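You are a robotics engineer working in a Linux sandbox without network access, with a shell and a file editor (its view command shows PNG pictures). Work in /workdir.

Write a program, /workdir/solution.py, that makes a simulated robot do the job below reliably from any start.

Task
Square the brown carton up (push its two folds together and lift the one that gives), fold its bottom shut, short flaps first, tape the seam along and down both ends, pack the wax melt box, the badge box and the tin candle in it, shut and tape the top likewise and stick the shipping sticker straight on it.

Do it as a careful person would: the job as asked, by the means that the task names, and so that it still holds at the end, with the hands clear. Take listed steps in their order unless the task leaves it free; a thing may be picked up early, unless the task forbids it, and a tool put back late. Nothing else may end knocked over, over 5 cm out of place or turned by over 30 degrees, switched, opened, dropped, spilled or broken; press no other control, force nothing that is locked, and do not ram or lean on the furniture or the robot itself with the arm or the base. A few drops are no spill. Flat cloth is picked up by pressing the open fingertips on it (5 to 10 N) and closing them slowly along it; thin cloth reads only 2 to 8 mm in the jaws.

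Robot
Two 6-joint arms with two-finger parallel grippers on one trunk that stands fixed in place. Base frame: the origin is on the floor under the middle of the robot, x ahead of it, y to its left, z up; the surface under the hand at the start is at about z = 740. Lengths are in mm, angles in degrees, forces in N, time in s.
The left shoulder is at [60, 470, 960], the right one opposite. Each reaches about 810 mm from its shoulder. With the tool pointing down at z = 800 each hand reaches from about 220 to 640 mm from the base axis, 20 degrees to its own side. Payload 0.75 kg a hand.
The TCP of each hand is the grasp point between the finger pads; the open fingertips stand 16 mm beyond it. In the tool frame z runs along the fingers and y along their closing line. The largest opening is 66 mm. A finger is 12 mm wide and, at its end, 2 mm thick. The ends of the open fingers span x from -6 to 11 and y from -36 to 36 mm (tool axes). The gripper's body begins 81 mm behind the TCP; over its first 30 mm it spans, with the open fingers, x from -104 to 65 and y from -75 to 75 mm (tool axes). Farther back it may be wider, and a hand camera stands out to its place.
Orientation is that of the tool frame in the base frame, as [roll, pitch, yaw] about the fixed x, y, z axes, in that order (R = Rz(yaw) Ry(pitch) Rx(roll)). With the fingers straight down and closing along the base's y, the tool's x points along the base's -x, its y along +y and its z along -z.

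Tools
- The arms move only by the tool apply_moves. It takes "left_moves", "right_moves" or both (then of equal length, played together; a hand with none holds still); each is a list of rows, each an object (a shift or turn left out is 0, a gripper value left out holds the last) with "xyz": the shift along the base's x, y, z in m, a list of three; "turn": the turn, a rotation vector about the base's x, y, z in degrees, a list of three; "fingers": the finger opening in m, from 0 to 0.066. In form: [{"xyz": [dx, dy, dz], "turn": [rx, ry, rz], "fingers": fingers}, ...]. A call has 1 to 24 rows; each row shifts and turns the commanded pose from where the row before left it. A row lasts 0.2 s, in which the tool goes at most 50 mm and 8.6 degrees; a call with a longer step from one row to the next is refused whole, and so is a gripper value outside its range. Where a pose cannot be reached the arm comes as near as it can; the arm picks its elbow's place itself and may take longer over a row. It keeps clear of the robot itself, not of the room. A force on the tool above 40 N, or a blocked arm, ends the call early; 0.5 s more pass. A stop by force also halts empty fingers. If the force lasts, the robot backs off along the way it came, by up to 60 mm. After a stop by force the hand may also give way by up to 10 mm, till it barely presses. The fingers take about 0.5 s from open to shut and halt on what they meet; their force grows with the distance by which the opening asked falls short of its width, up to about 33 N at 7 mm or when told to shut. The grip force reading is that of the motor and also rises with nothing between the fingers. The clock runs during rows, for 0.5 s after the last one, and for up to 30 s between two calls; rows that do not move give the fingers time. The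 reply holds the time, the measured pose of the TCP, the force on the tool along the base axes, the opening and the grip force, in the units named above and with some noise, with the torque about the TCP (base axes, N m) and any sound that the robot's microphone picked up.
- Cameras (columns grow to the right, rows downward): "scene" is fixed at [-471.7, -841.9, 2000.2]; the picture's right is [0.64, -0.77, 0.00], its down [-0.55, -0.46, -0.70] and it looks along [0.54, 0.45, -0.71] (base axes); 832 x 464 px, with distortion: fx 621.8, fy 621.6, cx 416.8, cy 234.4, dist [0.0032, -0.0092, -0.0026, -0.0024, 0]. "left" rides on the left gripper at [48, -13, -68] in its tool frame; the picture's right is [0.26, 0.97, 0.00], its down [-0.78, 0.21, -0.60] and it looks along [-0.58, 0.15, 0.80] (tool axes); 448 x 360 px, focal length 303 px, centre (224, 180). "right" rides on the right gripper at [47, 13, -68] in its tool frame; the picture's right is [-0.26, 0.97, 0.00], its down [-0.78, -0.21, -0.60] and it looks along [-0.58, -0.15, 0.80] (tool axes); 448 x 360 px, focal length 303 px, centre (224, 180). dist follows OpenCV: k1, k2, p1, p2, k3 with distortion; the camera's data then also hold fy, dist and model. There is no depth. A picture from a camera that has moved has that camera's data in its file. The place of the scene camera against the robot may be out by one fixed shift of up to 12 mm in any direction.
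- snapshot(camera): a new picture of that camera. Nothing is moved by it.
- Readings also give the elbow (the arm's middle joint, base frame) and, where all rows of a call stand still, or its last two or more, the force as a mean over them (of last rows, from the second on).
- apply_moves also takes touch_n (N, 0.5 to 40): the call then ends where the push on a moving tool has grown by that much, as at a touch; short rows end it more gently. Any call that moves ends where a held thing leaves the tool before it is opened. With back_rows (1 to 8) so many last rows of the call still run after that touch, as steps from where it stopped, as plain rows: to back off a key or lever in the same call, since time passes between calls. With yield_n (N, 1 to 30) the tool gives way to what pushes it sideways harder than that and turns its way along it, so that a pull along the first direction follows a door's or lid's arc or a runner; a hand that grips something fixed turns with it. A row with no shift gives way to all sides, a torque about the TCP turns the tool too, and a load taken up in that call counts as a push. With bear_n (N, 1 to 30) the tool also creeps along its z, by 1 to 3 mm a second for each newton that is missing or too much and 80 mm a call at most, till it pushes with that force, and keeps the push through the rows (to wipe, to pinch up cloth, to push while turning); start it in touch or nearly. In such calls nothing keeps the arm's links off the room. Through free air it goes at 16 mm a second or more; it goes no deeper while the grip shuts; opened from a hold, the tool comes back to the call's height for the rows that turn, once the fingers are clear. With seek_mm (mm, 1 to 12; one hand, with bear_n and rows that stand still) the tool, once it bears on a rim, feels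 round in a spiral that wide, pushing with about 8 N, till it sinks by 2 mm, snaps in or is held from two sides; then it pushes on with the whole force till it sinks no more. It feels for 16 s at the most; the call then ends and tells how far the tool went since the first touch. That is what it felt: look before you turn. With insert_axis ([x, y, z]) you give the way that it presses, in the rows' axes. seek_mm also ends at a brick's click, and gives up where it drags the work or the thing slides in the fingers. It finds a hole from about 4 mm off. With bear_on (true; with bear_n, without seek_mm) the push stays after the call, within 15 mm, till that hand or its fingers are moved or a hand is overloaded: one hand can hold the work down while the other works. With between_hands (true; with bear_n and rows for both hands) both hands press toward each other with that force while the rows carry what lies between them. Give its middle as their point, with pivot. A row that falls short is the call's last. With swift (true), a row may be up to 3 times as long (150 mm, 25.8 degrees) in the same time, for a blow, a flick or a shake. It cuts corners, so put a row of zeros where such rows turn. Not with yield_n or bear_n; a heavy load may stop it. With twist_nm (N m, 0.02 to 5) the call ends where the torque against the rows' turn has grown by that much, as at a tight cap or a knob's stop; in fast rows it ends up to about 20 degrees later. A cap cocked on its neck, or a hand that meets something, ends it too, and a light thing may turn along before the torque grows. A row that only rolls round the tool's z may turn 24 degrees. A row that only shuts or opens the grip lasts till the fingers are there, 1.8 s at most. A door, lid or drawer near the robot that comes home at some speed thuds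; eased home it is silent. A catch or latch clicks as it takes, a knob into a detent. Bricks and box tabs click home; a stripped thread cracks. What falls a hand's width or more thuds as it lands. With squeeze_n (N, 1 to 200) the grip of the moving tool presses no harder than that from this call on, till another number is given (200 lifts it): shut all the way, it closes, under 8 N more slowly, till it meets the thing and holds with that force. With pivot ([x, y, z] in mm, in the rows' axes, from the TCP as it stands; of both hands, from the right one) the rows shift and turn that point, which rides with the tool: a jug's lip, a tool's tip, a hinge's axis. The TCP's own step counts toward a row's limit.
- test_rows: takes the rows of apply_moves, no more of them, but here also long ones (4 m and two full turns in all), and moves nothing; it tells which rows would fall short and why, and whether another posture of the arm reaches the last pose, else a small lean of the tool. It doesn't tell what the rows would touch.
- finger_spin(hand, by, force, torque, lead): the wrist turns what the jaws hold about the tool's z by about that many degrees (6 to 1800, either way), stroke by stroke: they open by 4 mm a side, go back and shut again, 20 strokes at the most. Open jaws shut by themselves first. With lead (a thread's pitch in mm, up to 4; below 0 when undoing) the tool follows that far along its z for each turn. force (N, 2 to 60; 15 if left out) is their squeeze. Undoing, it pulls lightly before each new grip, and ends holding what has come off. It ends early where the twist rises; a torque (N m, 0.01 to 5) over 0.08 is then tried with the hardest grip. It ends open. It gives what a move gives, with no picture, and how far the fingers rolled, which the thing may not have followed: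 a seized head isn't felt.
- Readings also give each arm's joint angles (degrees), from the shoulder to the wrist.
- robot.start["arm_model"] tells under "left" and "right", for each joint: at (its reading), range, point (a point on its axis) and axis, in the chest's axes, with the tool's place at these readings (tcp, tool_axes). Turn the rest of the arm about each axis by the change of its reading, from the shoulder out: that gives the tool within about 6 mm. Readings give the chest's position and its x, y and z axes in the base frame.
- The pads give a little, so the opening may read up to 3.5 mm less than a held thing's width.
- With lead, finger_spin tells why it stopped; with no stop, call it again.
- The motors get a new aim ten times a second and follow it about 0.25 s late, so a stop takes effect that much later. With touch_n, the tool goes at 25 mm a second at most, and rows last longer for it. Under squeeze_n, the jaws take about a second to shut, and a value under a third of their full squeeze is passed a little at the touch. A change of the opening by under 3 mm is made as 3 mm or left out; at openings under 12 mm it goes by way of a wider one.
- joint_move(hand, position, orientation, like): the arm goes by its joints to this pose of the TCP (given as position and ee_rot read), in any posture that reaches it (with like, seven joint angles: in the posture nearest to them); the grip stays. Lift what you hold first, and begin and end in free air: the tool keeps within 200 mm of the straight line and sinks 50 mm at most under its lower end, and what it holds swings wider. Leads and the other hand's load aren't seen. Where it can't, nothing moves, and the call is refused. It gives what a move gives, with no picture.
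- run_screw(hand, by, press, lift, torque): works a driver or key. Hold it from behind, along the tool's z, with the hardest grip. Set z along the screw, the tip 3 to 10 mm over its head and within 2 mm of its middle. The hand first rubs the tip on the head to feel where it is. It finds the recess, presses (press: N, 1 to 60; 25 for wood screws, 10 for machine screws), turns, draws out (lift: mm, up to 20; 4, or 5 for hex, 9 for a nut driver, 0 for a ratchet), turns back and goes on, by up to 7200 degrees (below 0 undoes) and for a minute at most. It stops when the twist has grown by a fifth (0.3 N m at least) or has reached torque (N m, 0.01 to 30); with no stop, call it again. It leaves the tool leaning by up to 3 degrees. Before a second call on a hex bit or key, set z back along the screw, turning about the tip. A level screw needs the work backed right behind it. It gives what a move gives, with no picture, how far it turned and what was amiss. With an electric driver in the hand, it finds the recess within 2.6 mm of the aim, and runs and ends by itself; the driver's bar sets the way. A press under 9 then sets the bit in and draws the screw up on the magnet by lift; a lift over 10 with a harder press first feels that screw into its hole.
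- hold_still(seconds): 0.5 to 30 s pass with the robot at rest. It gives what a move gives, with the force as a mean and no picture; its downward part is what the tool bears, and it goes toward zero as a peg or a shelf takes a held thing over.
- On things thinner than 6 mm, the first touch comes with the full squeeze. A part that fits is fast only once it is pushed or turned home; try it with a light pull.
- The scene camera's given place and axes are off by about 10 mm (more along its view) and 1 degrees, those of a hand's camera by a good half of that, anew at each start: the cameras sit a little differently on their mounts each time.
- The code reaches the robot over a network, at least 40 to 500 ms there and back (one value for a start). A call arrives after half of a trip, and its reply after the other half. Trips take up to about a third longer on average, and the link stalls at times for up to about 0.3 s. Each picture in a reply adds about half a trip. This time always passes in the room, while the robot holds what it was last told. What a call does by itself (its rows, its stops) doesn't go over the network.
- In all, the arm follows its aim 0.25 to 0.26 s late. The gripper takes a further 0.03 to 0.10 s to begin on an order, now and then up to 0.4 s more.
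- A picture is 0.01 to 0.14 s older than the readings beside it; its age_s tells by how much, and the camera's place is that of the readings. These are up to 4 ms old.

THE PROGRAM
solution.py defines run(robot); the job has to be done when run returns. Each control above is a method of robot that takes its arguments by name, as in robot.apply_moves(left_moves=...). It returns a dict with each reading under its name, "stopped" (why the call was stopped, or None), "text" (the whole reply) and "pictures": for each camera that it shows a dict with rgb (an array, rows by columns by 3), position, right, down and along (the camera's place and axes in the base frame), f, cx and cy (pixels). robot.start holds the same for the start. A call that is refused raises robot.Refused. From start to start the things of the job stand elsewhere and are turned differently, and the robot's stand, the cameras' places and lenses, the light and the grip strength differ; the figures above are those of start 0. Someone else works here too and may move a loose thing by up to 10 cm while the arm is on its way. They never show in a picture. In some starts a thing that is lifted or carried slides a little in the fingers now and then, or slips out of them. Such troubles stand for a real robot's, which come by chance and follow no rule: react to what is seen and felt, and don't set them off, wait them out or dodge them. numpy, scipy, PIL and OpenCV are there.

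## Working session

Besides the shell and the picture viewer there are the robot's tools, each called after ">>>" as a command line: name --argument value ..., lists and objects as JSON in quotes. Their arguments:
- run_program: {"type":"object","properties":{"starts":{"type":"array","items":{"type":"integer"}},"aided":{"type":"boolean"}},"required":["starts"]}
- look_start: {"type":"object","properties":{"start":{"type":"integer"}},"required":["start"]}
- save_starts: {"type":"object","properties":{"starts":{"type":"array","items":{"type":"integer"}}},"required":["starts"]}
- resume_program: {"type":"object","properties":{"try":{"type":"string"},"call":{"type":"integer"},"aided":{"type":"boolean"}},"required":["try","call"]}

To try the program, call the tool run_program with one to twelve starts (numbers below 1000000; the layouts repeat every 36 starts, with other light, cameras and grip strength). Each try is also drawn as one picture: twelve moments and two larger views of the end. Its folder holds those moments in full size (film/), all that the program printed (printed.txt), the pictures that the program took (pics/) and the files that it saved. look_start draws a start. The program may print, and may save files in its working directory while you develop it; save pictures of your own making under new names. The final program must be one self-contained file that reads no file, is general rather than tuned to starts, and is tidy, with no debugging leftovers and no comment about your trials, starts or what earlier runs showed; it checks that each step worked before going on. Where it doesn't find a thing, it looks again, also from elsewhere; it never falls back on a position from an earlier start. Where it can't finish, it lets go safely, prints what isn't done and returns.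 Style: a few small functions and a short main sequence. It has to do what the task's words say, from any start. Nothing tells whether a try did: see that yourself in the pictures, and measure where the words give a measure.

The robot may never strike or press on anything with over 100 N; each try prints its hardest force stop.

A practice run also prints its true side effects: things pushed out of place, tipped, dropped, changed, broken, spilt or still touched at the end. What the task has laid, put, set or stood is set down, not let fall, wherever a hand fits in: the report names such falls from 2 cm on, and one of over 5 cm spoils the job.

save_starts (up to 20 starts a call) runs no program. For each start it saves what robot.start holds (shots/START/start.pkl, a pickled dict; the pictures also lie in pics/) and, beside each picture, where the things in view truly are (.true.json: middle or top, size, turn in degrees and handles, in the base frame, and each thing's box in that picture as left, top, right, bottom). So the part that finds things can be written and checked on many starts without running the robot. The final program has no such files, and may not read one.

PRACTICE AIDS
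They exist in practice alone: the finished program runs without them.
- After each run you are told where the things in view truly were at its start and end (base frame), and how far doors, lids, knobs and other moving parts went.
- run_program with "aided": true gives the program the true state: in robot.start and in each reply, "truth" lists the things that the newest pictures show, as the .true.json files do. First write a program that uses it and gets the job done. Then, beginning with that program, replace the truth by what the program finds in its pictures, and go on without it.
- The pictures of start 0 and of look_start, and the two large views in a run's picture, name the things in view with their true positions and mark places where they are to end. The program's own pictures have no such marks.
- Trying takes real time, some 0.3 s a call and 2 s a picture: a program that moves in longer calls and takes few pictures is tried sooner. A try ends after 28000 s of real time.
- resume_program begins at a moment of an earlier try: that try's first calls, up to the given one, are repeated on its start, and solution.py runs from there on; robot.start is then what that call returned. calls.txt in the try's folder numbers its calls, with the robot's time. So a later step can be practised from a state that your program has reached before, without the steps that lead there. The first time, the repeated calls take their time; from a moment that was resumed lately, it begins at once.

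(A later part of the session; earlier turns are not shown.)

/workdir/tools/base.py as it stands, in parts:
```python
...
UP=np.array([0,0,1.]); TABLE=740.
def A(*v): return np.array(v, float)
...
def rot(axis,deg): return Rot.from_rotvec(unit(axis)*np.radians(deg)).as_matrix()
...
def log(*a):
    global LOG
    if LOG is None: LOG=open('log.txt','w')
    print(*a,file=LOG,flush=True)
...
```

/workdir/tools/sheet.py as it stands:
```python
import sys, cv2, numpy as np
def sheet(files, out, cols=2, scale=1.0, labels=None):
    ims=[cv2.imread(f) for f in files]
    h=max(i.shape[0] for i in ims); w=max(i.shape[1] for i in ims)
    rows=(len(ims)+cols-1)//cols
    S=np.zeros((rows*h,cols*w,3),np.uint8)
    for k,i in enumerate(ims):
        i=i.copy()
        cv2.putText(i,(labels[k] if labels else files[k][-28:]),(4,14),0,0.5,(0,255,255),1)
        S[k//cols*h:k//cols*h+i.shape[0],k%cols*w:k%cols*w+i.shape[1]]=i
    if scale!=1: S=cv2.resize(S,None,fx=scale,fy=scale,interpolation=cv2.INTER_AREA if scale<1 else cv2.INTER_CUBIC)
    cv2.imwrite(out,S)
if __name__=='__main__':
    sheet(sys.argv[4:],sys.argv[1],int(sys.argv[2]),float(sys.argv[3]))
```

```bash
cd /workdir; cat > tools/vis.py <<'E'
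import numpy as np,cv2,itertools
from scipy.spatial.transform import Rotation as Rot
from scipy.ndimage import map_coordinates
from scipy.optimize import least_squares
def project(pic,P):
    d=np.asarray(P,float)-pic['position']
    z=np.maximum(d@pic['along'],1.); x=d@pic['right']/z; y=d@pic['down']/z
    if 'dist' in pic:
        k1,k2,p1,p2,k3=pic['dist']; r=np.minimum(x*x+y*y,1.5); k=1+k1*r+k2*r*r+k3*r**3
        x,y=x*k+2*p1*x*y+p2*(r+2*x*x),y*k+p1*(r+2*y*y)+2*p2*x*y
    return np.stack([pic['cx']+pic['f']*x-.5,pic['cy']+pic.get('fy',pic['f'])*y-.5],-1)
def axes(pic):
    U,_,V=np.linalg.svd(np.c_[pic['right'],pic['down'],pic['along']]); return U@V
def posed(pic,p,R): return dict(pic,position=p,right=R[:,0],down=R[:,1],along=R[:,2])
CORN=np.array(list(itertools.product((0,1),repeat=3)),float)
def slab(o,a,b,c): return np.asarray(o,float)+CORN@np.array([a,b,c],float)
T=3.5
def carton_parts(th=2,flaps=None):
    """carton frame: u,v,n ; origin on table under the middle of the front wall."""
    flaps=flaps or {}
    s,c=np.sin(np.radians(th)),np.cos(np.radians(th))
    H=np.array([[-105,0,T],[105,0,T],[105+150*c,0,T+150*s],[-105+150*c,0,T+150*s]]); V=np.array([0,1.,0]); out=[]
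    for k,name in enumerate(['front','right','back','left']):
        a,b=H[k],H[(k+1)%4]; d=(b-a)/np.linalg.norm(b-a); n=np.cross(V,d); h,fl=((50.5,75),(47,76))[k%2]
        out.append(slab(a-h*V,b-a,2*h*V,T*n))
        for e,sg in (('top',1),('bottom',-1)):
            f=np.radians(flaps.get(name+' '+e,0)); w=sg*V*np.cos(f)-n*np.sin(f); m=n*np.cos(f)+sg*V*np.sin(f)
            out.append(slab(a+3*d+sg*h*V+n*T/2-m*T/2,b-a-6*d,fl*w,T*m))
    return np.array(out)
def chroma(rgb,white):
    L=np.log(rgb.astype('f4')+4)-np.log(np.asarray(white,'f4')+4)
    return L[...,0]-L[...,1],L[...,1]-L[...,2],L[...,1]
def outline(parts,pic,gap=7):
    uv=[project(pic,p) for p in parts]; hulls=[cv2.convexHull(q.astype('f4'),returnPoints=False)[:,0] for q in uv]
    h,w=pic['rgb'].shape[:2]; cover=np.zeros((h,w),np.uint8); S=[]
    for q,H in zip(uv,hulls): cv2.fillConvexPoly(cover,np.int32(np.clip(q[H],-3e3,3e3)*16),1,shift=4)
    for k,(q,H) in enumerate(zip(uv,hulls)):
        for a,b in zip(H,np.roll(H,-1)):
            e=q[b]-q[a]; l=np.linalg.norm(e)
            if l<gap: continue
            n=np.array([e[1],-e[0]])/l; n*=np.sign(n@(q[a]-q[H].mean(0))); m=min(int(l/gap),60)
            S+=[(k,a,b,t,*n) for t in (np.arange(m)+.5)/m]
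    S=np.array(S).reshape(-1,6); k,a,b=S[:,:3].T.astype(int); t=S[:,3:4]; n=S[:,4:]
    at=lambda P:P[k,a]*(1-t)+P[k,b]*t
    q=project(pic,at(parts)); ok=(q>4).all(1)&(q<[w-5,h-5]).all(1)
    for d in (2.5,):
        o=np.clip(np.round(q+d*n).astype(int),0,[w-1,h-1]); ok&=cover[o[:,1],o[:,0]]==0
    k,a,b,t,n=k[ok],a[ok],b[ok],t[ok],n[ok]
    return at,n,cover
def search(soft,hidden,q,n,reach):
    r=np.arange(-reach-2,reach+2.01,.5); P=q[:,None]+r[None,:,None]*n[:,None]
    g=lambda im:map_coordinates(im,[P[...,1],P[...,0]],order=1,mode='nearest')
    v=g(soft); hid=g(hidden)
    step=v[:,:-8]-v[:,8:]+ (v[:,2:-6]-v[:,6:-2]); step=step*(np.maximum(np.maximum(hid[:,:-8],hid[:,8:]),hid[:,4:-4])<.3)
    i=np.argmax(step*(1-.3*np.abs(r[4:-4])/reach),1); rows=np.arange(len(q))
    j=np.clip(i,1,step.shape[1]-2); a,b,c=step[rows,j-1],step[rows,j],step[rows,j+1]
    d=r[4:-4][j]+.5*np.clip((a-c)/np.minimum(2*(a-2*b+c),-1e-6),-1,1)
    return d,step[rows,i]>.8
E
cat > tools/cal1.py <<'E'
exec(open('/workdir/tools/base.py').read()); exec(open('/workdir/tools/vis.py').read())
import sys
def white_of(rgb):
    x=rgb[::3,::3].reshape(-1,3).astype('f4'); l=x[:,1]; c=np.log(x[:,0]+4)-np.log(x[:,2]+4)
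    m=(l>np.percentile(l,50)); m&=c<np.percentile(c[m],30)+.12
    return np.median(x[m],0)
out={}
for run,o,yaw in [('013_start33',A(469,-5,740),-90),('013_start38',A(460.3,-89.6,740),-89.8)]:
    S=pickle.load(open(f'/workdir/runs/{run}/shots.pkl','rb')); res=[]; ims=[]
    parts=carton_parts()@rot(UP,yaw).T+o
    for s in S:
        if s['cam']=='scene': continue
        pic=dict(s['pic'],rgb=cv2.imread(f"/workdir/runs/{run}/v{s['n']:03d}_{s['cam']}.png")[...,::-1])
        w=white_of(pic['rgb']); a,b,l=chroma(pic['rgb'],w)
        soft=np.clip((a+b)/.5,0,1)*((a+b)<1.1); hid=cv2.erode(((l<-1.1)&(a+b<.3)).astype('f4'),np.ones((3,3))); hid=cv2.dilate(hid,np.ones((7,7)))
        R0=axes(pic); cam=lambda x:posed(pic,pic['position']+x[:3],Rot.from_rotvec(x[3:],degrees=True).as_matrix()@R0)
        x=np.zeros(6)
        for reach in (30,20,12,6,3,3):
            at,n,cover=outline(parts,cam(x)); P=at(parts); q=project(cam(x),P); d,ok=search(soft,hid,q,n,reach); obs=q+d[:,None]*n
            f=lambda x:np.r_[((project(cam(x),P)-obs)*n).sum(1)[ok],x[:3]/15,x[3:]/5]
            r=least_squares(f,x,loss='soft_l1',f_scale=reach/8); x=r.x
        e=r.fun[:-6]; cov=np.linalg.inv(r.jac.T@r.jac)
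        res.append(dict(s,x=x,P=P[ok],n=n[ok],obs=obs[ok],rms=np.median(np.abs(e))))
        if len(sys.argv)>1: print(s['n'],s['cam'][0],x,'n',ok.sum(),len(ok),'med %.2f'%np.median(np.abs(e)),np.sqrt(np.diag(cov))*.5)
        im=pic['rgb'][...,::-1].copy()
        for p_,k in zip(project(cam(x),P),ok): cv2.circle(im,tuple(np.int32(np.round(p_))),1,(0,255,0) if k else (0,0,255),-1)
        ims.append(im)
    out[run]=res
    cv2.imwrite('/workdir/view/a.png',np.vstack([np.hstack(ims[i:i+3]) for i in (0,30)]))
pickle.dump(out,open('/workdir/view/cal.pkl','wb'))
E
python3 tools/cal1.py v | awk 'NR%3==0' | tr -s ' '
```

```text
15 l [0. 0. 0. 0. 0. 0.] n 0 136 med nan [7.5 7.5 7.5 2.5 2.5 2.5]
27 l [ 10. 0.7 -11.7 -0.1 0.6 2.6] n 96 139 med 0.18 [0.4 2.8 0.3 0.4 0.1 0.1]
39 l [ 9.2 4.4 -16.2 0.8 2. 1.7] n 146 172 med 0.43 [2. 1. 0.7 0.1 0.3 0.1]
51 l [ 3.9 -10.1 -8.4 -0.1 0.6 2.3] n 127 154 med 0.49 [1.3 0.5 1.4 0.1 0.3 0.1]
63 l [ 12.2 2.8 -13.6 1.2 3.3 1.9] n 88 148 med 0.40 [2. 2.1 0.6 0.4 0.4 0.2]
75 l [ 15.2 1.7 -10.2 0.7 1.3 1.9] n 114 141 med 0.43 [0.6 1.8 1.6 0.2 0.2 0.1]
87 l [ 13.9 5.2 -11.8 0.8 0.8 1.8] n 70 121 med 0.18 [0.5 1.6 1.2 0.1 0.2 0.2]
100 r [ 4.6 -2.1 -4.2 0.6 1.2 -2.7] n 168 223 med 0.39 [2.1 1. 0.5 0.1 0.3 0.1]
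112 r [ 1.4 -4.5 0.2 1.2 1.7 -2.4] n 145 198 med 0.31 [1.1 1.1 0.9 0.2 0.2 0.1]
124 r [-0.8 -4.4 -1.1 1.4 1.2 -2.5] n 123 169 med 0.14 [0.2 0.9 0.5 0.1 0.1 0.1]
136 r [ 6.9 -1.7 1.6 1.6 1.8 -2.3] n 125 147 med 0.10 [0.8 0.2 0.3 0.1 0.2 0. ]
148 r [-1.6 -2.2 -0.1 1.3 1.1 -2.1] n 144 195 med 0.48 [1.7 1.5 0.9 0.2 0.3 0.1]
160 r [ 7.6 -1.4 -2.1 0.8 1.7 -2.9] n 133 176 med 0.21 [1.1 0.9 0.2 0.1 0.2 0. ]
172 r [ 3.7 0.4 0.6 1.1 1.7 -2.5] n 117 174 med 0.21 [0.9 0.5 0.2 0.1 0.2 0. ]
7 l [-1.1 -4.2 0.8 2.7 -2.7 0.6] n 137 144 med 0.33 [0.5 0.9 0.9 0.1 0.1 0.1]
19 l [ 2.6 -3.9 2. 1.8 -2.8 -0.7] n 158 222 med 0.41 [0.9 0.7 0.6 0.1 0.2 0. ]
31 l [ 0.7 -3.3 3.1 2.3 -3. 0.8] n 122 174 med 0.33 [1.3 1.4 1. 0.2 0.2 0.1]
43 l [ 3.2 -6.4 -6.5 2.8 0. -1.9] n 161 196 med 0.50 [1.8 0.6 1. 0.1 0.3 0.1]
55 l [ 0.7 -7.5 -1.2 2. -2.8 -1.2] n 106 123 med 0.20 [0.7 1.2 0.4 0.1 0.1 0.1]
67 l [-0.5 -2.4 -2.2 3.8 -1.1 -0.4] n 155 183 med 0.50 [1.3 0.3 0.5 0.1 0.2 0.1]
79 l [ 3. -3.2 2. 1.8 -2.8 0.3] n 168 239 med 0.46 [1.3 0.8 0.6 0.1 0.2 0. ]
91 l [-5.9 -7.8 -9.6 2.3 -1.6 -2.3] n 154 211 med 0.41 [1.8 0.4 0.6 0.1 0.3 0. ]
104 r [-5.6 -1.9 -5.7 2.8 2.4 1.8] n 104 128 med 0.25 [0.4 1.5 0.9 0.2 0.1 0.1]
116 r [-4.6 -4.1 -5.9 1.7 3.2 2. ] n 95 135 med 0.34 [0.6 1.5 0.5 0.2 0.1 0.1]
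128 r [-2.9 1.5 5.3 2.5 0.7 1.6] n 146 164 med 0.38 [0.9 0.9 0.7 0.1 0.2 0. ]
140 r [-2.1 -8. 3.7 1.3 -2.5 -1.2] n 86 141 med 0.16 [1.1 1.8 0.9 0.3 0.2 0.1]
152 r [ 0.7 -19.5 -1.6 5.9 2.8 0.8] n 82 110 med 0.18 [ 3.2 13.7 1.1 2.1 0.6 0.7]
164 r [-1.1 -2.3 -3. 1.4 3.6 1.9] n 144 209 med 0.40 [1.8 0.7 1.3 0.1 0.4 0.1]
176 r [ 0.4 0.1 6.3 2.9 -1. 0.3] n 199 229 med 0.48 [1.1 0.8 0.5 0.1 0.2 0. ]
numpy/_core/fromnumeric.py:3860: RuntimeWarning: Mean of empty slice.
  return _methods._mean(a, axis=axis, dtype=dtype,
numpy/_core/_methods.py:144: RuntimeWarning: invalid value encountered in scalar divide
  ret = ret.dtype.type(ret / rcount)
```

View /workdir/view/a.png

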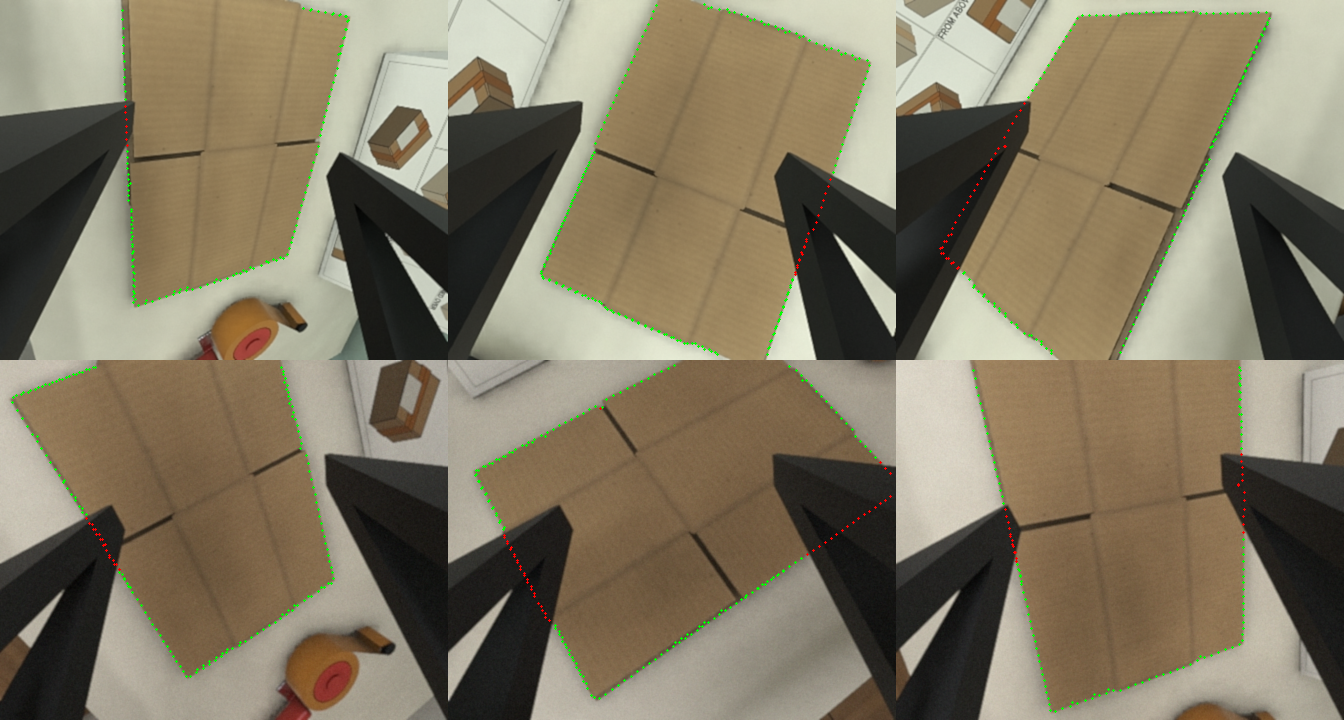

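```bash
cd /workdir; ls; ls tools runs; cat tools/base.py
```

```text
pics
runs
shots
solution.py
start0
tools
view
runs:
002_start1
004_start0
005_start0
006_start1
008_start252
009_start252
010_start252
011_start252
012_start14
013_start33
013_start38

tools:
base.py
cal1.py
e1.py
e2.py
e3.py
e4.py
e5.py
e6.py
fric.py
lg
ortho.py
sheet.py
show.py
vis.py
import numpy as np, cv2, json, time, pickle
from scipy.spatial.transform import Rotation as Rot
np.set_printoptions(precision=1, suppress=True, linewidth=200)
UP=np.array([0,0,1.]); TABLE=740.
def A(*v): return np.array(v, float)
def unit(v): v=np.asarray(v,float); return v/np.linalg.norm(v)
def sind(a): return np.sin(np.radians(a))
def cosd(a): return np.cos(np.radians(a))
def rot(axis,deg): return Rot.from_rotvec(unit(axis)*np.radians(deg)).as_matrix()
def rotvec(R): return Rot.from_matrix(R).as_rotvec(degrees=True)
def frame(z, x=None, y=None):
    z=unit(z)
    if y is not None:
        y=unit(np.asarray(y,float)-z*np.dot(y,z)); x=np.cross(y,z)
    else:
        x=unit(np.asarray(x,float)-z*np.dot(x,z)); y=np.cross(z,x)
    return np.c_[x,y,z]
DOWN=frame([0,0,-1],x=[-1,0,0])
SIDE={'left':1,'right':-1}
LIM=A([-175,175],[-104,70],[2,178],[-175,175],[-105,126],[-175,175])
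def fk(h,q):
    """q: six angles as read (without the dummy third)."""
    s=SIDE[h]; Y=[0,1,0]; Z=[0,0,1]
    R=rot(Z,-s*q[0])@rot(Y,q[1]); p=A(60,470*s,960)+R@A(60,0,300); el=p
    R=R@rot(Y,q[2]); p=p+R@A(0,0,300); wr=p
    R=R@rot(Z,-s*q[3])@rot(Y,q[4])@rot(Z,-s*q[5])
    return p+R@A(0,0,200),R,el,wr
def ik(h,p,R):
    s=SIDE[h]; w=np.asarray(p)-200*R[:,2]-A(60,470*s,960)
    yaw=np.degrees(np.arctan2(w[1],w[0])); r=np.hypot(w[0],w[1]); d=np.linalg.norm(w); a=np.hypot(60,300)
    c=(d*d-a*a-300**2)/(2*a*300)
    if abs(c)>1: return []
    bend=np.degrees(np.arccos(c)); off=np.degrees(np.arctan2(60,300))
    up=np.degrees(np.arctan2(r,w[2])-np.arctan2(300*sind(bend),a+300*cosd(bend)))
    q2,q3=up-off,bend+off
    M=(rot([0,0,1],yaw)@rot([0,1,0],q2+q3)).T@R
    e=Rot.from_matrix(M).as_euler('ZYZ',degrees=True)
    wrap=lambda a:(a+180)%360-180
    return [A(-s*yaw,q2,q3,-s*e[0],e[1],-s*e[2]),A(-s*yaw,q2,q3,wrap(-s*e[0]+180),-e[1],wrap(-s*e[2]+180))]
def margin(q): return min((q-LIM[:,0]).min(),(LIM[:,1]-q).min())
LOG=None
def log(*a):
    global LOG
    if LOG is None: LOG=open('log.txt','w')
    print(*a,file=LOG,flush=True)
class Bot:
    def __init__(s, robot):
        s.r=robot; s.last=robot.start; s.cmd={}; s.n=0; s.shots=[]
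        for h in SIDE: s.cmd[h]=s.pose(h)
        s.T={}; s.note(robot.start)
    def note(s,r):
        for t in r.get('truth') or []: s.T[t['name'].replace('brown carton ','')]=t
    def pose(s,h):
        return np.array(s.last[h+'_position'],float), Rot.from_euler('xyz',s.last[h+'_ee_rot'],degrees=True).as_matrix()
    def q(s,h): return np.delete(s.last[h+'_joint angles'],2)
    def force(s,h): return np.array(s.last[h+'_contact_force'])
    def snap(s,cam,tag=''):
        r=s.r.snapshot(camera=cam); s.n+=1; s.note(r)
        pic=r['pictures'][cam]
        s.shots.append(dict(n=s.n,cam=cam,tag=tag,pic={k:v for k,v in pic.items() if k!='rgb'},last={k:v for k,v in s.last.items() if k not in('pictures','truth','text')},truth=r.get('truth')))
        cv2.imwrite(f'v{s.n:03d}_{cam}.png',pic['rgb'][...,::-1])
        pickle.dump(s.shots,open('shots.pkl','wb'))
        tr={t['name'].replace('brown carton ',''):t for t in r.get('truth') or []}
        sh=lambda n:''.join(w[0] for w in n.split())
        c=tr.get('brown carton'); 
        log(f'  [{s.n}] snap',cam,tag,' '.join(f"{sh(n)}={t['now']:.0f}" for n,t in tr.items() if 'now' in t), (c['centre'],c['yaw'],c['tilt']) if c else '')
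        return pic
    def play(s,paths,step=45,turn=8,tag='',**kw):
        """paths: hand -> list of (p,R[,fingers]); all lists of equal length."""
        rows={h:[] for h in paths}; at={h:s.cmd[h] for h in paths}; poses={h:[] for h in paths}
        for i in range(len(next(iter(paths.values())))):
            d={h:(np.asarray(paths[h][i][0])-at[h][0],rotvec(paths[h][i][1]@at[h][1].T)) for h in paths}
            n=int(max(1,*[np.ceil(max(np.linalg.norm(a)/step,np.linalg.norm(b)/turn)-1e-6) for a,b in d.values()]))
            for h,(a,b) in d.items():
                for k in range(1,n+1):
                    row={'xyz':list(a/n/1000),'turn':list(b/n)}
                    if len(paths[h][i])>2 and paths[h][i][2] is not None: row['fingers']=paths[h][i][2]/1000
                    rows[h].append(row); poses[h].append((at[h][0]+a*k/n,Rot.from_rotvec(b*k/n,degrees=True).as_matrix()@at[h][1]))
                at[h]=(np.asarray(paths[h][i][0],float),paths[h][i][1])
        N=len(next(iter(rows.values())))
        for i in range(0,N,24):
            s.last=s.r.apply_moves(**{h+'_moves':rows[h][i:i+24] for h in rows},**kw); s.n+=1
            st=s.last['stopped']
            for h in paths:
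                if st:
                    p,R=s.pose(h)
                    if 'along as the tool got' in st:
                        P=np.array([s.cmd[h][0]]+[x[0] for x in poses[h][i:i+24]])
                        k=int(st.split('row ')[1].split()[0]); a=P[k]-P[k-1]
                        t=np.dot(p-P[k-1],a)/max(np.dot(a,a),1e-9)
                        s.cmd[h]=(P[k-1]+t*a,poses[h][i+k-1][1])
                    else: s.cmd[h]=(p,R)
                else: s.cmd[h]=poses[h][min(i+23,N-1)]
            if st: break
        extra=[l for l in s.last['text'].split('\n') if not l.startswith(('left_','right_','chest','time','stops so')) and 'joints allow' not in l]
        for h in paths:
            p,R=s.pose(h)
            log(f'[{s.n}]',tag,h[0],'at',p,'err',p-at[h][0],rotvec(R@at[h][1].T),'F',s.force(h),'op',s.last[h+'_opening'],'q',np.round(s.q(h)).astype(int))
        if extra: log('    ',' | '.join(extra)[:400])
        return st
    def go(s,h,p=None,R=None,f=None,**kw):
        return s.play({h:[(s.cmd[h][0] if p is None else p,s.cmd[h][1] if R is None else R,f)]},**kw)
    def by(s,h,d,**kw): return s.go(h,s.cmd[h][0]+d,**kw)
    def grip(s,h,f,n=4,**kw): return s.play({h:[(*s.cmd[h],f)]*n},tag='grip',**kw)
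    def settle(s,h,p,R,n=2):
        s.go(h,p,R)
        for i in range(n):
            q,Q=s.pose(h)
            s.go(h,s.cmd[h][0]+(p-q),R@Q.T@s.cmd[h][1],tag='settle')
    def jump(s,h,p,R,like=None):
        kw={'like':list(np.insert(like,2,0))} if like is not None else {}
        s.last=s.r.joint_move(hand=h,position=list(p),orientation=list(Rot.from_matrix(R).as_euler('xyz',degrees=True)),**kw); s.n+=1
        s.cmd[h]=(np.asarray(p,float),R); q,Q=s.pose(h)
        log(f'[{s.n}] jump',h,q,'err',q-p,rotvec(Q@R.T),'q',np.round(s.q(h)).astype(int),s.last['stopped'] or '')
def tip(p,R): return np.asarray(p)-16*R[:,2],R
```

```bash
cd /workdir; cat tools/vis.py; cat tools/cal1.py; cat tools/e5.py; cat tools/e6.py; cat tools/lg; cat tools/show.py
```

```text
import numpy as np,cv2,itertools
from scipy.spatial.transform import Rotation as Rot
from scipy.ndimage import map_coordinates
from scipy.optimize import least_squares
def project(pic,P):
    d=np.asarray(P,float)-pic['position']
    z=np.maximum(d@pic['along'],1.); x=d@pic['right']/z; y=d@pic['down']/z
    if 'dist' in pic:
        k1,k2,p1,p2,k3=pic['dist']; r=np.minimum(x*x+y*y,1.5); k=1+k1*r+k2*r*r+k3*r**3
        x,y=x*k+2*p1*x*y+p2*(r+2*x*x),y*k+p1*(r+2*y*y)+2*p2*x*y
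    return np.stack([pic['cx']+pic['f']*x-.5,pic['cy']+pic.get('fy',pic['f'])*y-.5],-1)
def axes(pic):
    U,_,V=np.linalg.svd(np.c_[pic['right'],pic['down'],pic['along']]); return U@V
def posed(pic,p,R): return dict(pic,position=p,right=R[:,0],down=R[:,1],along=R[:,2])
CORN=np.array(list(itertools.product((0,1),repeat=3)),float)
def slab(o,a,b,c): return np.asarray(o,float)+CORN@np.array([a,b,c],float)
T=3.5
def carton_parts(th=2,flaps=None):
    """carton frame: u,v,n ; origin on table under the middle of the front wall."""
    flaps=flaps or {}
    s,c=np.sin(np.radians(th)),np.cos(np.radians(th))
    H=np.array([[-105,0,T],[105,0,T],[105+150*c,0,T+150*s],[-105+150*c,0,T+150*s]]); V=np.array([0,1.,0]); out=[]
    for k,name in enumerate(['front','right','back','left']):
        a,b=H[k],H[(k+1)%4]; d=(b-a)/np.linalg.norm(b-a); n=np.cross(V,d); h,fl=((50.5,75),(47,76))[k%2]
        out.append(slab(a-h*V,b-a,2*h*V,T*n))
        for e,sg in (('top',1),('bottom',-1)):
            f=np.radians(flaps.get(name+' '+e,0)); w=sg*V*np.cos(f)-n*np.sin(f); m=n*np.cos(f)+sg*V*np.sin(f)
            out.append(slab(a+3*d+sg*h*V+n*T/2-m*T/2,b-a-6*d,fl*w,T*m))
    return np.array(out)
def chroma(rgb,white):
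    L=np.log(rgb.astype('f4')+4)-np.log(np.asarray(white,'f4')+4)
    return L[...,0]-L[...,1],L[...,1]-L[...,2],L[...,1]
def outline(parts,pic,gap=7):
    uv=[project(pic,p) for p in parts]; hulls=[cv2.convexHull(q.astype('f4'),returnPoints=False)[:,0] for q in uv]
    h,w=pic['rgb'].shape[:2]; cover=np.zeros((h,w),np.uint8); S=[]
    for q,H in zip(uv,hulls): cv2.fillConvexPoly(cover,np.int32(np.clip(q[H],-3e3,3e3)*16),1,shift=4)
    for k,(q,H) in enumerate(zip(uv,hulls)):
        for a,b in zip(H,np.roll(H,-1)):
            e=q[b]-q[a]; l=np.linalg.norm(e)
            if l<gap: continue
            n=np.array([e[1],-e[0]])/l; n*=np.sign(n@(q[a]-q[H].mean(0))); m=min(int(l/gap),60)
            S+=[(k,a,b,t,*n) for t in (np.arange(m)+.5)/m]
    S=np.array(S).reshape(-1,6); k,a,b=S[:,:3].T.astype(int); t=S[:,3:4]; n=S[:,4:]
    at=lambda P:P[k,a]*(1-t)+P[k,b]*t
    q=project(pic,at(parts)); ok=(q>4).all(1)&(q<[w-5,h-5]).all(1)
    for d in (2.5,):
        o=np.clip(np.round(q+d*n).astype(int),0,[w-1,h-1]); ok&=cover[o[:,1],o[:,0]]==0
    k,a,b,t,n=k[ok],a[ok],b[ok],t[ok],n[ok]
    return at,n,cover
def search(soft,hidden,q,n,reach):
    r=np.arange(-reach-2,reach+2.01,.5); P=q[:,None]+r[None,:,None]*n[:,None]
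    g=lambda im:map_coordinates(im,[P[...,1],P[...,0]],order=1,mode='nearest')
    v=g(soft); hid=g(hidden)
    step=v[:,:-8]-v[:,8:]+ (v[:,2:-6]-v[:,6:-2]); step=step*(np.maximum(np.maximum(hid[:,:-8],hid[:,8:]),hid[:,4:-4])<.3)
    i=np.argmax(step*(1-.3*np.abs(r[4:-4])/reach),1); rows=np.arange(len(q))
    j=np.clip(i,1,step.shape[1]-2); a,b,c=step[rows,j-1],step[rows,j],step[rows,j+1]
    d=r[4:-4][j]+.5*np.clip((a-c)/np.minimum(2*(a-2*b+c),-1e-6),-1,1)
    return d,step[rows,i]>.8
exec(open('/workdir/tools/base.py').read()); exec(open('/workdir/tools/vis.py').read())
import sys
def white_of(rgb):
    x=rgb[::3,::3].reshape(-1,3).astype('f4'); l=x[:,1]; c=np.log(x[:,0]+4)-np.log(x[:,2]+4)
    m=(l>np.percentile(l,50)); m&=c<np.percentile(c[m],30)+.12
    return np.median(x[m],0)
out={}
for run,o,yaw in [('013_start33',A(469,-5,740),-90),('013_start38',A(460.3,-89.6,740),-89.8)]:
    S=pickle.load(open(f'/workdir/runs/{run}/shots.pkl','rb')); res=[]; ims=[]
    parts=carton_parts()@rot(UP,yaw).T+o
    for s in S:
        if s['cam']=='scene': continue
        pic=dict(s['pic'],rgb=cv2.imread(f"/workdir/runs/{run}/v{s['n']:03d}_{s['cam']}.png")[...,::-1])
        w=white_of(pic['rgb']); a,b,l=chroma(pic['rgb'],w)
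        soft=np.clip((a+b)/.5,0,1)*((a+b)<1.1); hid=cv2.erode(((l<-1.1)&(a+b<.3)).astype('f4'),np.ones((3,3))); hid=cv2.dilate(hid,np.ones((7,7)))
        R0=axes(pic); cam=lambda x:posed(pic,pic['position']+x[:3],Rot.from_rotvec(x[3:],degrees=True).as_matrix()@R0)
        x=np.zeros(6)
        for reach in (30,20,12,6,3,3):
            at,n,cover=outline(parts,cam(x)); P=at(parts); q=project(cam(x),P); d,ok=search(soft,hid,q,n,reach); obs=q+d[:,None]*n
            f=lambda x:np.r_[((project(cam(x),P)-obs)*n).sum(1)[ok],x[:3]/15,x[3:]/5]
            r=least_squares(f,x,loss='soft_l1',f_scale=reach/8); x=r.x
        e=r.fun[:-6]; cov=np.linalg.inv(r.jac.T@r.jac)
        res.append(dict(s,x=x,P=P[ok],n=n[ok],obs=obs[ok],rms=np.median(np.abs(e))))
        if len(sys.argv)>1: print(s['n'],s['cam'][0],x,'n',ok.sum(),len(ok),'med %.2f'%np.median(np.abs(e)),np.sqrt(np.diag(cov))*.5)
        im=pic['rgb'][...,::-1].copy()
        for p_,k in zip(project(cam(x),P),ok): cv2.circle(im,tuple(np.int32(np.round(p_))),1,(0,255,0) if k else (0,0,255),-1)
        ims.append(im)
    out[run]=res
    cv2.imwrite('/workdir/view/a.png',np.vstack([np.hstack(ims[i:i+3]) for i in (0,30)]))
pickle.dump(out,open('/workdir/view/cal.pkl','wb'))
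def run(robot):
    b=Bot(robot)
    b.snap('scene')
    c=b.T['brown carton']; o=A(*c['centre'][:2],TABLE); u=A(cosd(c['yaw']),sind(c['yaw']),0); v=np.cross(UP,u)
    P=lambda a,bb,z:o+a*u+bb*v+z*UP
    RL=frame(-UP+0.05*u,x=-v)
    RR=frame(-sind(15)*u-cosd(15)*UP,x=u)
    b.play({'left':[tip(P(35,-75,70),RL)+(0,)],'right':[tip(P(270,-20,70),RR)+(40,)]})
    b.settle('left',*tip(P(35,-75,25),RL),n=1); b.settle('right',*tip(P(272,-20,20),RR),n=1)
    b.snap('left')
    b.by('right',A(0,0,-35),step=4,touch_n=4,tag='down'); b.by('right',A(0,0,3)); b.by('right',-12*u)
    b.by('left',A(0,0,-35),step=4,touch_n=4,tag='down')
    b.snap('left')
    for i in range(6): b.by('left',4*u-0.7*UP)
    b.snap('left')
    b.by('left',-3*UP)
    b.by('right',-15*u,step=4)
    p0=b.cmd['right'][0]
    for th in [8,12,16,20]:
        b.go('right',p0+150*((cosd(th)-1)*u+(sind(th)-sind(2))*UP),step=6,tag=f'th{th}')
        b.snap('left')
    b.snap('scene')
def run(robot):
    b=Bot(robot); rng=np.random.default_rng(1); D=[]
    b.snap('scene')
    o=A(400,-80,745)
    if 'left wall' in b.T: o=A(*b.T['left wall']['centre'])+A(0,-100,0)
    park={'left':A(330,380,1020),'right':A(330,-480,1020)}
    for h in SIDE: b.jump(h,park[h],DOWN)
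    for h in SIDE:
        k=0
        while k<22:
            az=rng.uniform(-180,180); tilt=rng.uniform(0,50); d=rng.uniform(230,380)
            look=-A(sind(tilt)*cosd(az),sind(tilt)*sind(az),cosd(tilt))
            roll=rng.uniform(-180,180)
            C=frame(look,x=[cosd(roll),sind(roll),0])
            s=SIDE[h]; M=np.c_[unit([0.26*s,0.97,0]),unit([-.78,.21*s,-.6]),unit([-.58,.15*s,.8])]
            R=Rot.from_matrix(C@M.T).as_matrix(); p=o+rng.normal(0,25,3)*A(1,1,0)+35*C[:,1]-d*look-R@A(48,-13*s,-68)
            S=ik(h,p,R)
            if not S or margin(S[0])<12 or abs(S[0][3])>100 or S[0][4]<15 or R[2,2]>-0.35 or p[2]<880 or p[0]>500 or p[0]<230 or (p-200*R[:,2])[0]>480 or S[0][2]<35: continue
            k+=1
            try: b.jump(h,p,R,like=S[0])
            except robot.Refused as e: log('refused',e); continue
            D.append((h,*b.cmd[h],*b.pose(h),b.q(h),b.force(h),'jump'))
            for j in range(2):
                b.go(h,b.cmd[h][0]+rng.normal(0,7,3),Rot.from_rotvec(rng.normal(0,1.5,3),degrees=True).as_matrix()@b.cmd[h][1])
                D.append((h,*b.cmd[h],*b.pose(h),b.q(h),b.force(h),'go'))
            b.snap(h)
        b.jump(h,park[h],DOWN,like=ik(h,park[h],DOWN)[0])
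    b.snap('scene')
    pickle.dump(D,open('D.pkl','wb'))
#!/bin/bash
cat $(ls -d /workdir/runs/${1}* | tail -1)/log.txt | tr -s ' ' | sed 's/\[ /[/g; s/the commanded pose now.*got//; s/the force on the tool changed by as much as was asked/TOUCH/'
import sys,glob,os
sys.path.insert(0,'/workdir/tools')
from sheet import sheet
import cv2,numpy as np
# usage: show.py [run|-] cols width n n n ...   (n: picture numbers; 'all', 'scene', 'left', 'right')
run=sorted(glob.glob('/workdir/runs/*'))[-1] if sys.argv[1]=='-' else glob.glob(f'/workdir/runs/{sys.argv[1]}*')[0]
cols=int(sys.argv[2]); W=int(sys.argv[3]); fs=sorted(glob.glob(run+'/v*_*.png')); sel=[]
for a in sys.argv[4:]:
    if a=='all': sel+=[f for f in fs if '/000_' not in f]
    elif a=='film': sel+=sorted(glob.glob(run+'/film/*.png'))
    elif a in('scene','left','right'): sel+=[f for f in fs if a in os.path.basename(f) and '/000_' not in f]
    elif '-' in a:
        lo,hi=a.rstrip('slr').split('-'); c=a[-1] if a[-1] in 'slr' else ''
        sel+=[f for f in fs if int(lo)<=int(os.path.basename(f).split('_')[0][1:])<=int(hi) and os.path.basename(f).split('_')[1].startswith(c)]
    else: sel+=[f for f in fs if int(os.path.basename(f).split('_')[0][1:])==int(a)]
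ims=[]
for f in sel:
    i=cv2.imread(f); h=int(W*(0.56 if all('scene' in g or 'film' in g for g in sel) else 0.8)); k=min(W/i.shape[1],h/i.shape[0])
    i=cv2.resize(i,None,fx=k,fy=k,interpolation=cv2.INTER_AREA if k<1 else cv2.INTER_CUBIC)
    o=np.zeros((h,W,3),np.uint8); o[:min(h,i.shape[0]),:min(W,i.shape[1])]=i[:h,:W]
    cv2.putText(o,os.path.basename(f)[:-4],(3,14),0,0.5,(0,255,255),1); ims.append(o)
while len(ims)%cols: ims.append(ims[0]*0)
cv2.imwrite('/workdir/view/a.png',np.vstack([np.hstack(ims[i:i+cols]) for i in range(0,len(ims),cols)]))
```

View /workdir/start0/pics/000_scene.png

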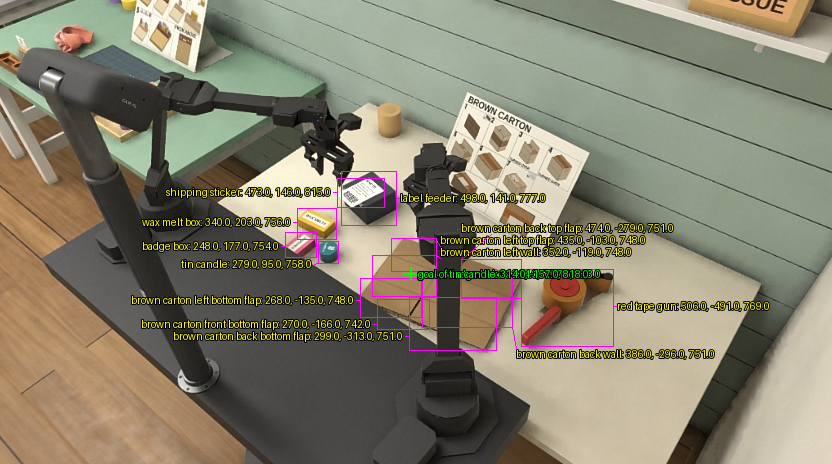

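>>> look_start --start 33

```text
time: 0.0
left_position: [350.2, 227.5, 1029.5]
left_ee_rot: [179.4, -0.7, 179.9]
left_contact_force: [0.1, -0.1, 0.7]
left_ft_torque: [0.0, 0.02, 0.04]
left_opening: 66.0
left_grip_force: 0.2
left_joint angles: [39.9, 4.4, 0.0, 90.4, 0.0, 86.1, 39.7]
left_elbow: [123.2, 417.0, 1255.0]
right_position: [282.4, -58.0, 1069.6]
right_ee_rot: [-179.3, -0.5, -179.6]
right_contact_force: [-0.1, -0.1, -0.1]
right_ft_torque: [0.01, -0.02, -0.01]
right_opening: 66.0
right_grip_force: 0.1
right_joint angles: [61.6, 24.2, 0.0, 54.3, 0.1, 102.4, 61.1]
right_elbow: [144.2, -314.2, 1209.2]
chest position: [0.0, -0.0, 960.0]
chest axes: [[1.0, 0.0, 0.0], [0.0, 1.0, 0.0], [0.0, 0.0, 1.0]]
pictures: runs/014_start33/pics/000_scene.png, runs/014_start33/pics/000_right.png, runs/014_start33/pics/000_left.png
```

```bash
cd /workdir; ls shots/33 shots/33/pics; cat shots/33/pics/*scene*.true.json | python3 -c "
import sys,json
d=json.load(sys.stdin)
for t in (d if isinstance(d,list) else d.get('things',d)): print(t)
"
```

```text
shots/33:
pics
start.pkl

shots/33/pics:
000_left.json
000_left.png
000_left.true.json
000_right.json
000_right.png
000_right.true.json
000_scene.json
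000_scene.png
000_scene.true.json
{'name': 'brown carton', 'centre': [469.0, -5.0, 742.0], 'size': [210.0, 101.0, 4.0], 'yaw': -90.0, 'tilt': 0, 'foot_top_z': [740.0, 743.0]}
{'name': 'wax melt box', 'centre': [469.0, 180.0, 756.0], 'size': [100.0, 52.0, 32.0], 'yaw': 0.0, 'tilt': 0, 'foot_top_z': [740.0, 772.0], 'box': [346, 137, 405, 178]}
{'name': 'brown carton inside', 'top': [424.0, -5.0, 818.0], 'size': [198.0, 138.0], 'yaw': -90.0}
{'name': 'badge box', 'centre': [612.0, 133.0, 754.0], 'size': [75.0, 50.0, 28.0], 'yaw': 179.0, 'tilt': 0, 'foot_top_z': [740.0, 768.0], 'box': [434, 144, 481, 180]}
{'name': 'tin candle', 'centre': [457.0, 272.0, 758.0], 'size': [54.0, 54.0, 36.0], 'yaw': 40.0, 'tilt': 0, 'foot_top_z': [740.0, 776.0], 'box': [345, 108, 373, 140]}
{'name': 'shipping sticker', 'centre': [554.0, 290.0, 815.0], 'size': [76.0, 114.0, 0.0], 'yaw': -90.0, 'tilt': 0, 'foot_top_z': [814.0, 816.0], 'box': [372, 70, 440, 105]}
{'name': 'brown carton front bottom flap', 'centre': [380.0, -5.0, 742.0], 'handles': [[350.0, 29.0, 742.0]], 'moves': 'turns', 'axis': [0.0, 1.0, 0.0], 'pivot': [418.0, -5.0, 742.0], 'now': 0.0, 'shut_open': [90.0, 0.0], 'box': [316, 208, 375, 276]}
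{'name': 'brown carton back bottom flap', 'centre': [380.0, -155.0, 751.0], 'handles': [[350.0, -189.0, 751.0]], 'moves': 'turns', 'axis': [0.0, -1.0, 0.0], 'pivot': [418.0, -155.0, 751.0], 'now': 0.0, 'shut_open': [90.0, 0.0], 'box': [329, 266, 408, 399]}
{'name': 'brown carton left bottom flap', 'centre': [384.0, 25.0, 748.0], 'handles': [[354.0, 1.0, 749.0]], 'moves': 'turns', 'axis': [0.0, -1.0, 0.03], 'pivot': [422.0, 25.0, 748.0], 'now': 0.0, 'shut_open': [90.0, 0.0], 'box': [318, 198, 378, 274]}
{'name': 'label feeder', 'centre': [580.0, 290.0, 777.0], 'size': [120.0, 118.0, 75.0], 'yaw': -90.0, 'tilt': 0, 'foot_top_z': [740.0, 815.0], 'box': [383, 62, 457, 139]}
{'name': 'brown carton right bottom flap', 'centre': [384.0, -185.0, 744.0], 'handles': [[354.0, -161.0, 744.0]], 'moves': 'turns', 'axis': [0.0, 1.0, -0.03], 'pivot': [422.0, -185.0, 744.0], 'now': -0.0, 'shut_open': [90.0, 0.0], 'box': [357, 386, 407, 399]}
{'name': 'brown carton left wall', 'centre': [469.0, 25.0, 748.0], 'moves': 'turns', 'axis': [-1.0, 0.0, 0.0], 'pivot': [469.0, -50.0, 749.0], 'now': 2.0, 'shut_open': [90.0, 0.0], 'box': [360, 187, 435, 264]}
{'name': 'brown carton back wall', 'centre': [469.0, -155.0, 751.0], 'moves': 'turns', 'axis': [-1.0, 0.0, 0.0], 'pivot': [469.0, -260.0, 749.0], 'now': 178.0, 'shut_open': [90.0, 0.0], 'box': [375, 252, 478, 388]}
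{'name': 'brown carton right wall', 'centre': [469.0, -185.0, 744.0], 'moves': 'turns', 'axis': [-1.0, 0.0, 0.0], 'pivot': [469.0, -110.0, 743.0], 'now': 2.0, 'shut_open': [90.0, 0.0], 'box': [411, 371, 475, 389]}
{'name': 'brown carton left top flap', 'centre': [554.0, 25.0, 748.0], 'handles': [[584.0, 25.0, 748.0]], 'moves': 'turns', 'axis': [0.0, 1.0, -0.03], 'pivot': [516.0, 25.0, 748.0], 'now': 0.0, 'shut_open': [90.0, 0.0], 'box': [412, 180, 478, 252]}
{'name': 'brown carton front top flap', 'centre': [558.0, -5.0, 742.0], 'handles': [[588.0, -5.0, 742.0]], 'moves': 'turns', 'axis': [0.0, -1.0, 0.0], 'pivot': [520.0, -5.0, 742.0], 'now': 0.0, 'shut_open': [90.0, 0.0], 'box': [436, 182, 480, 253]}
```

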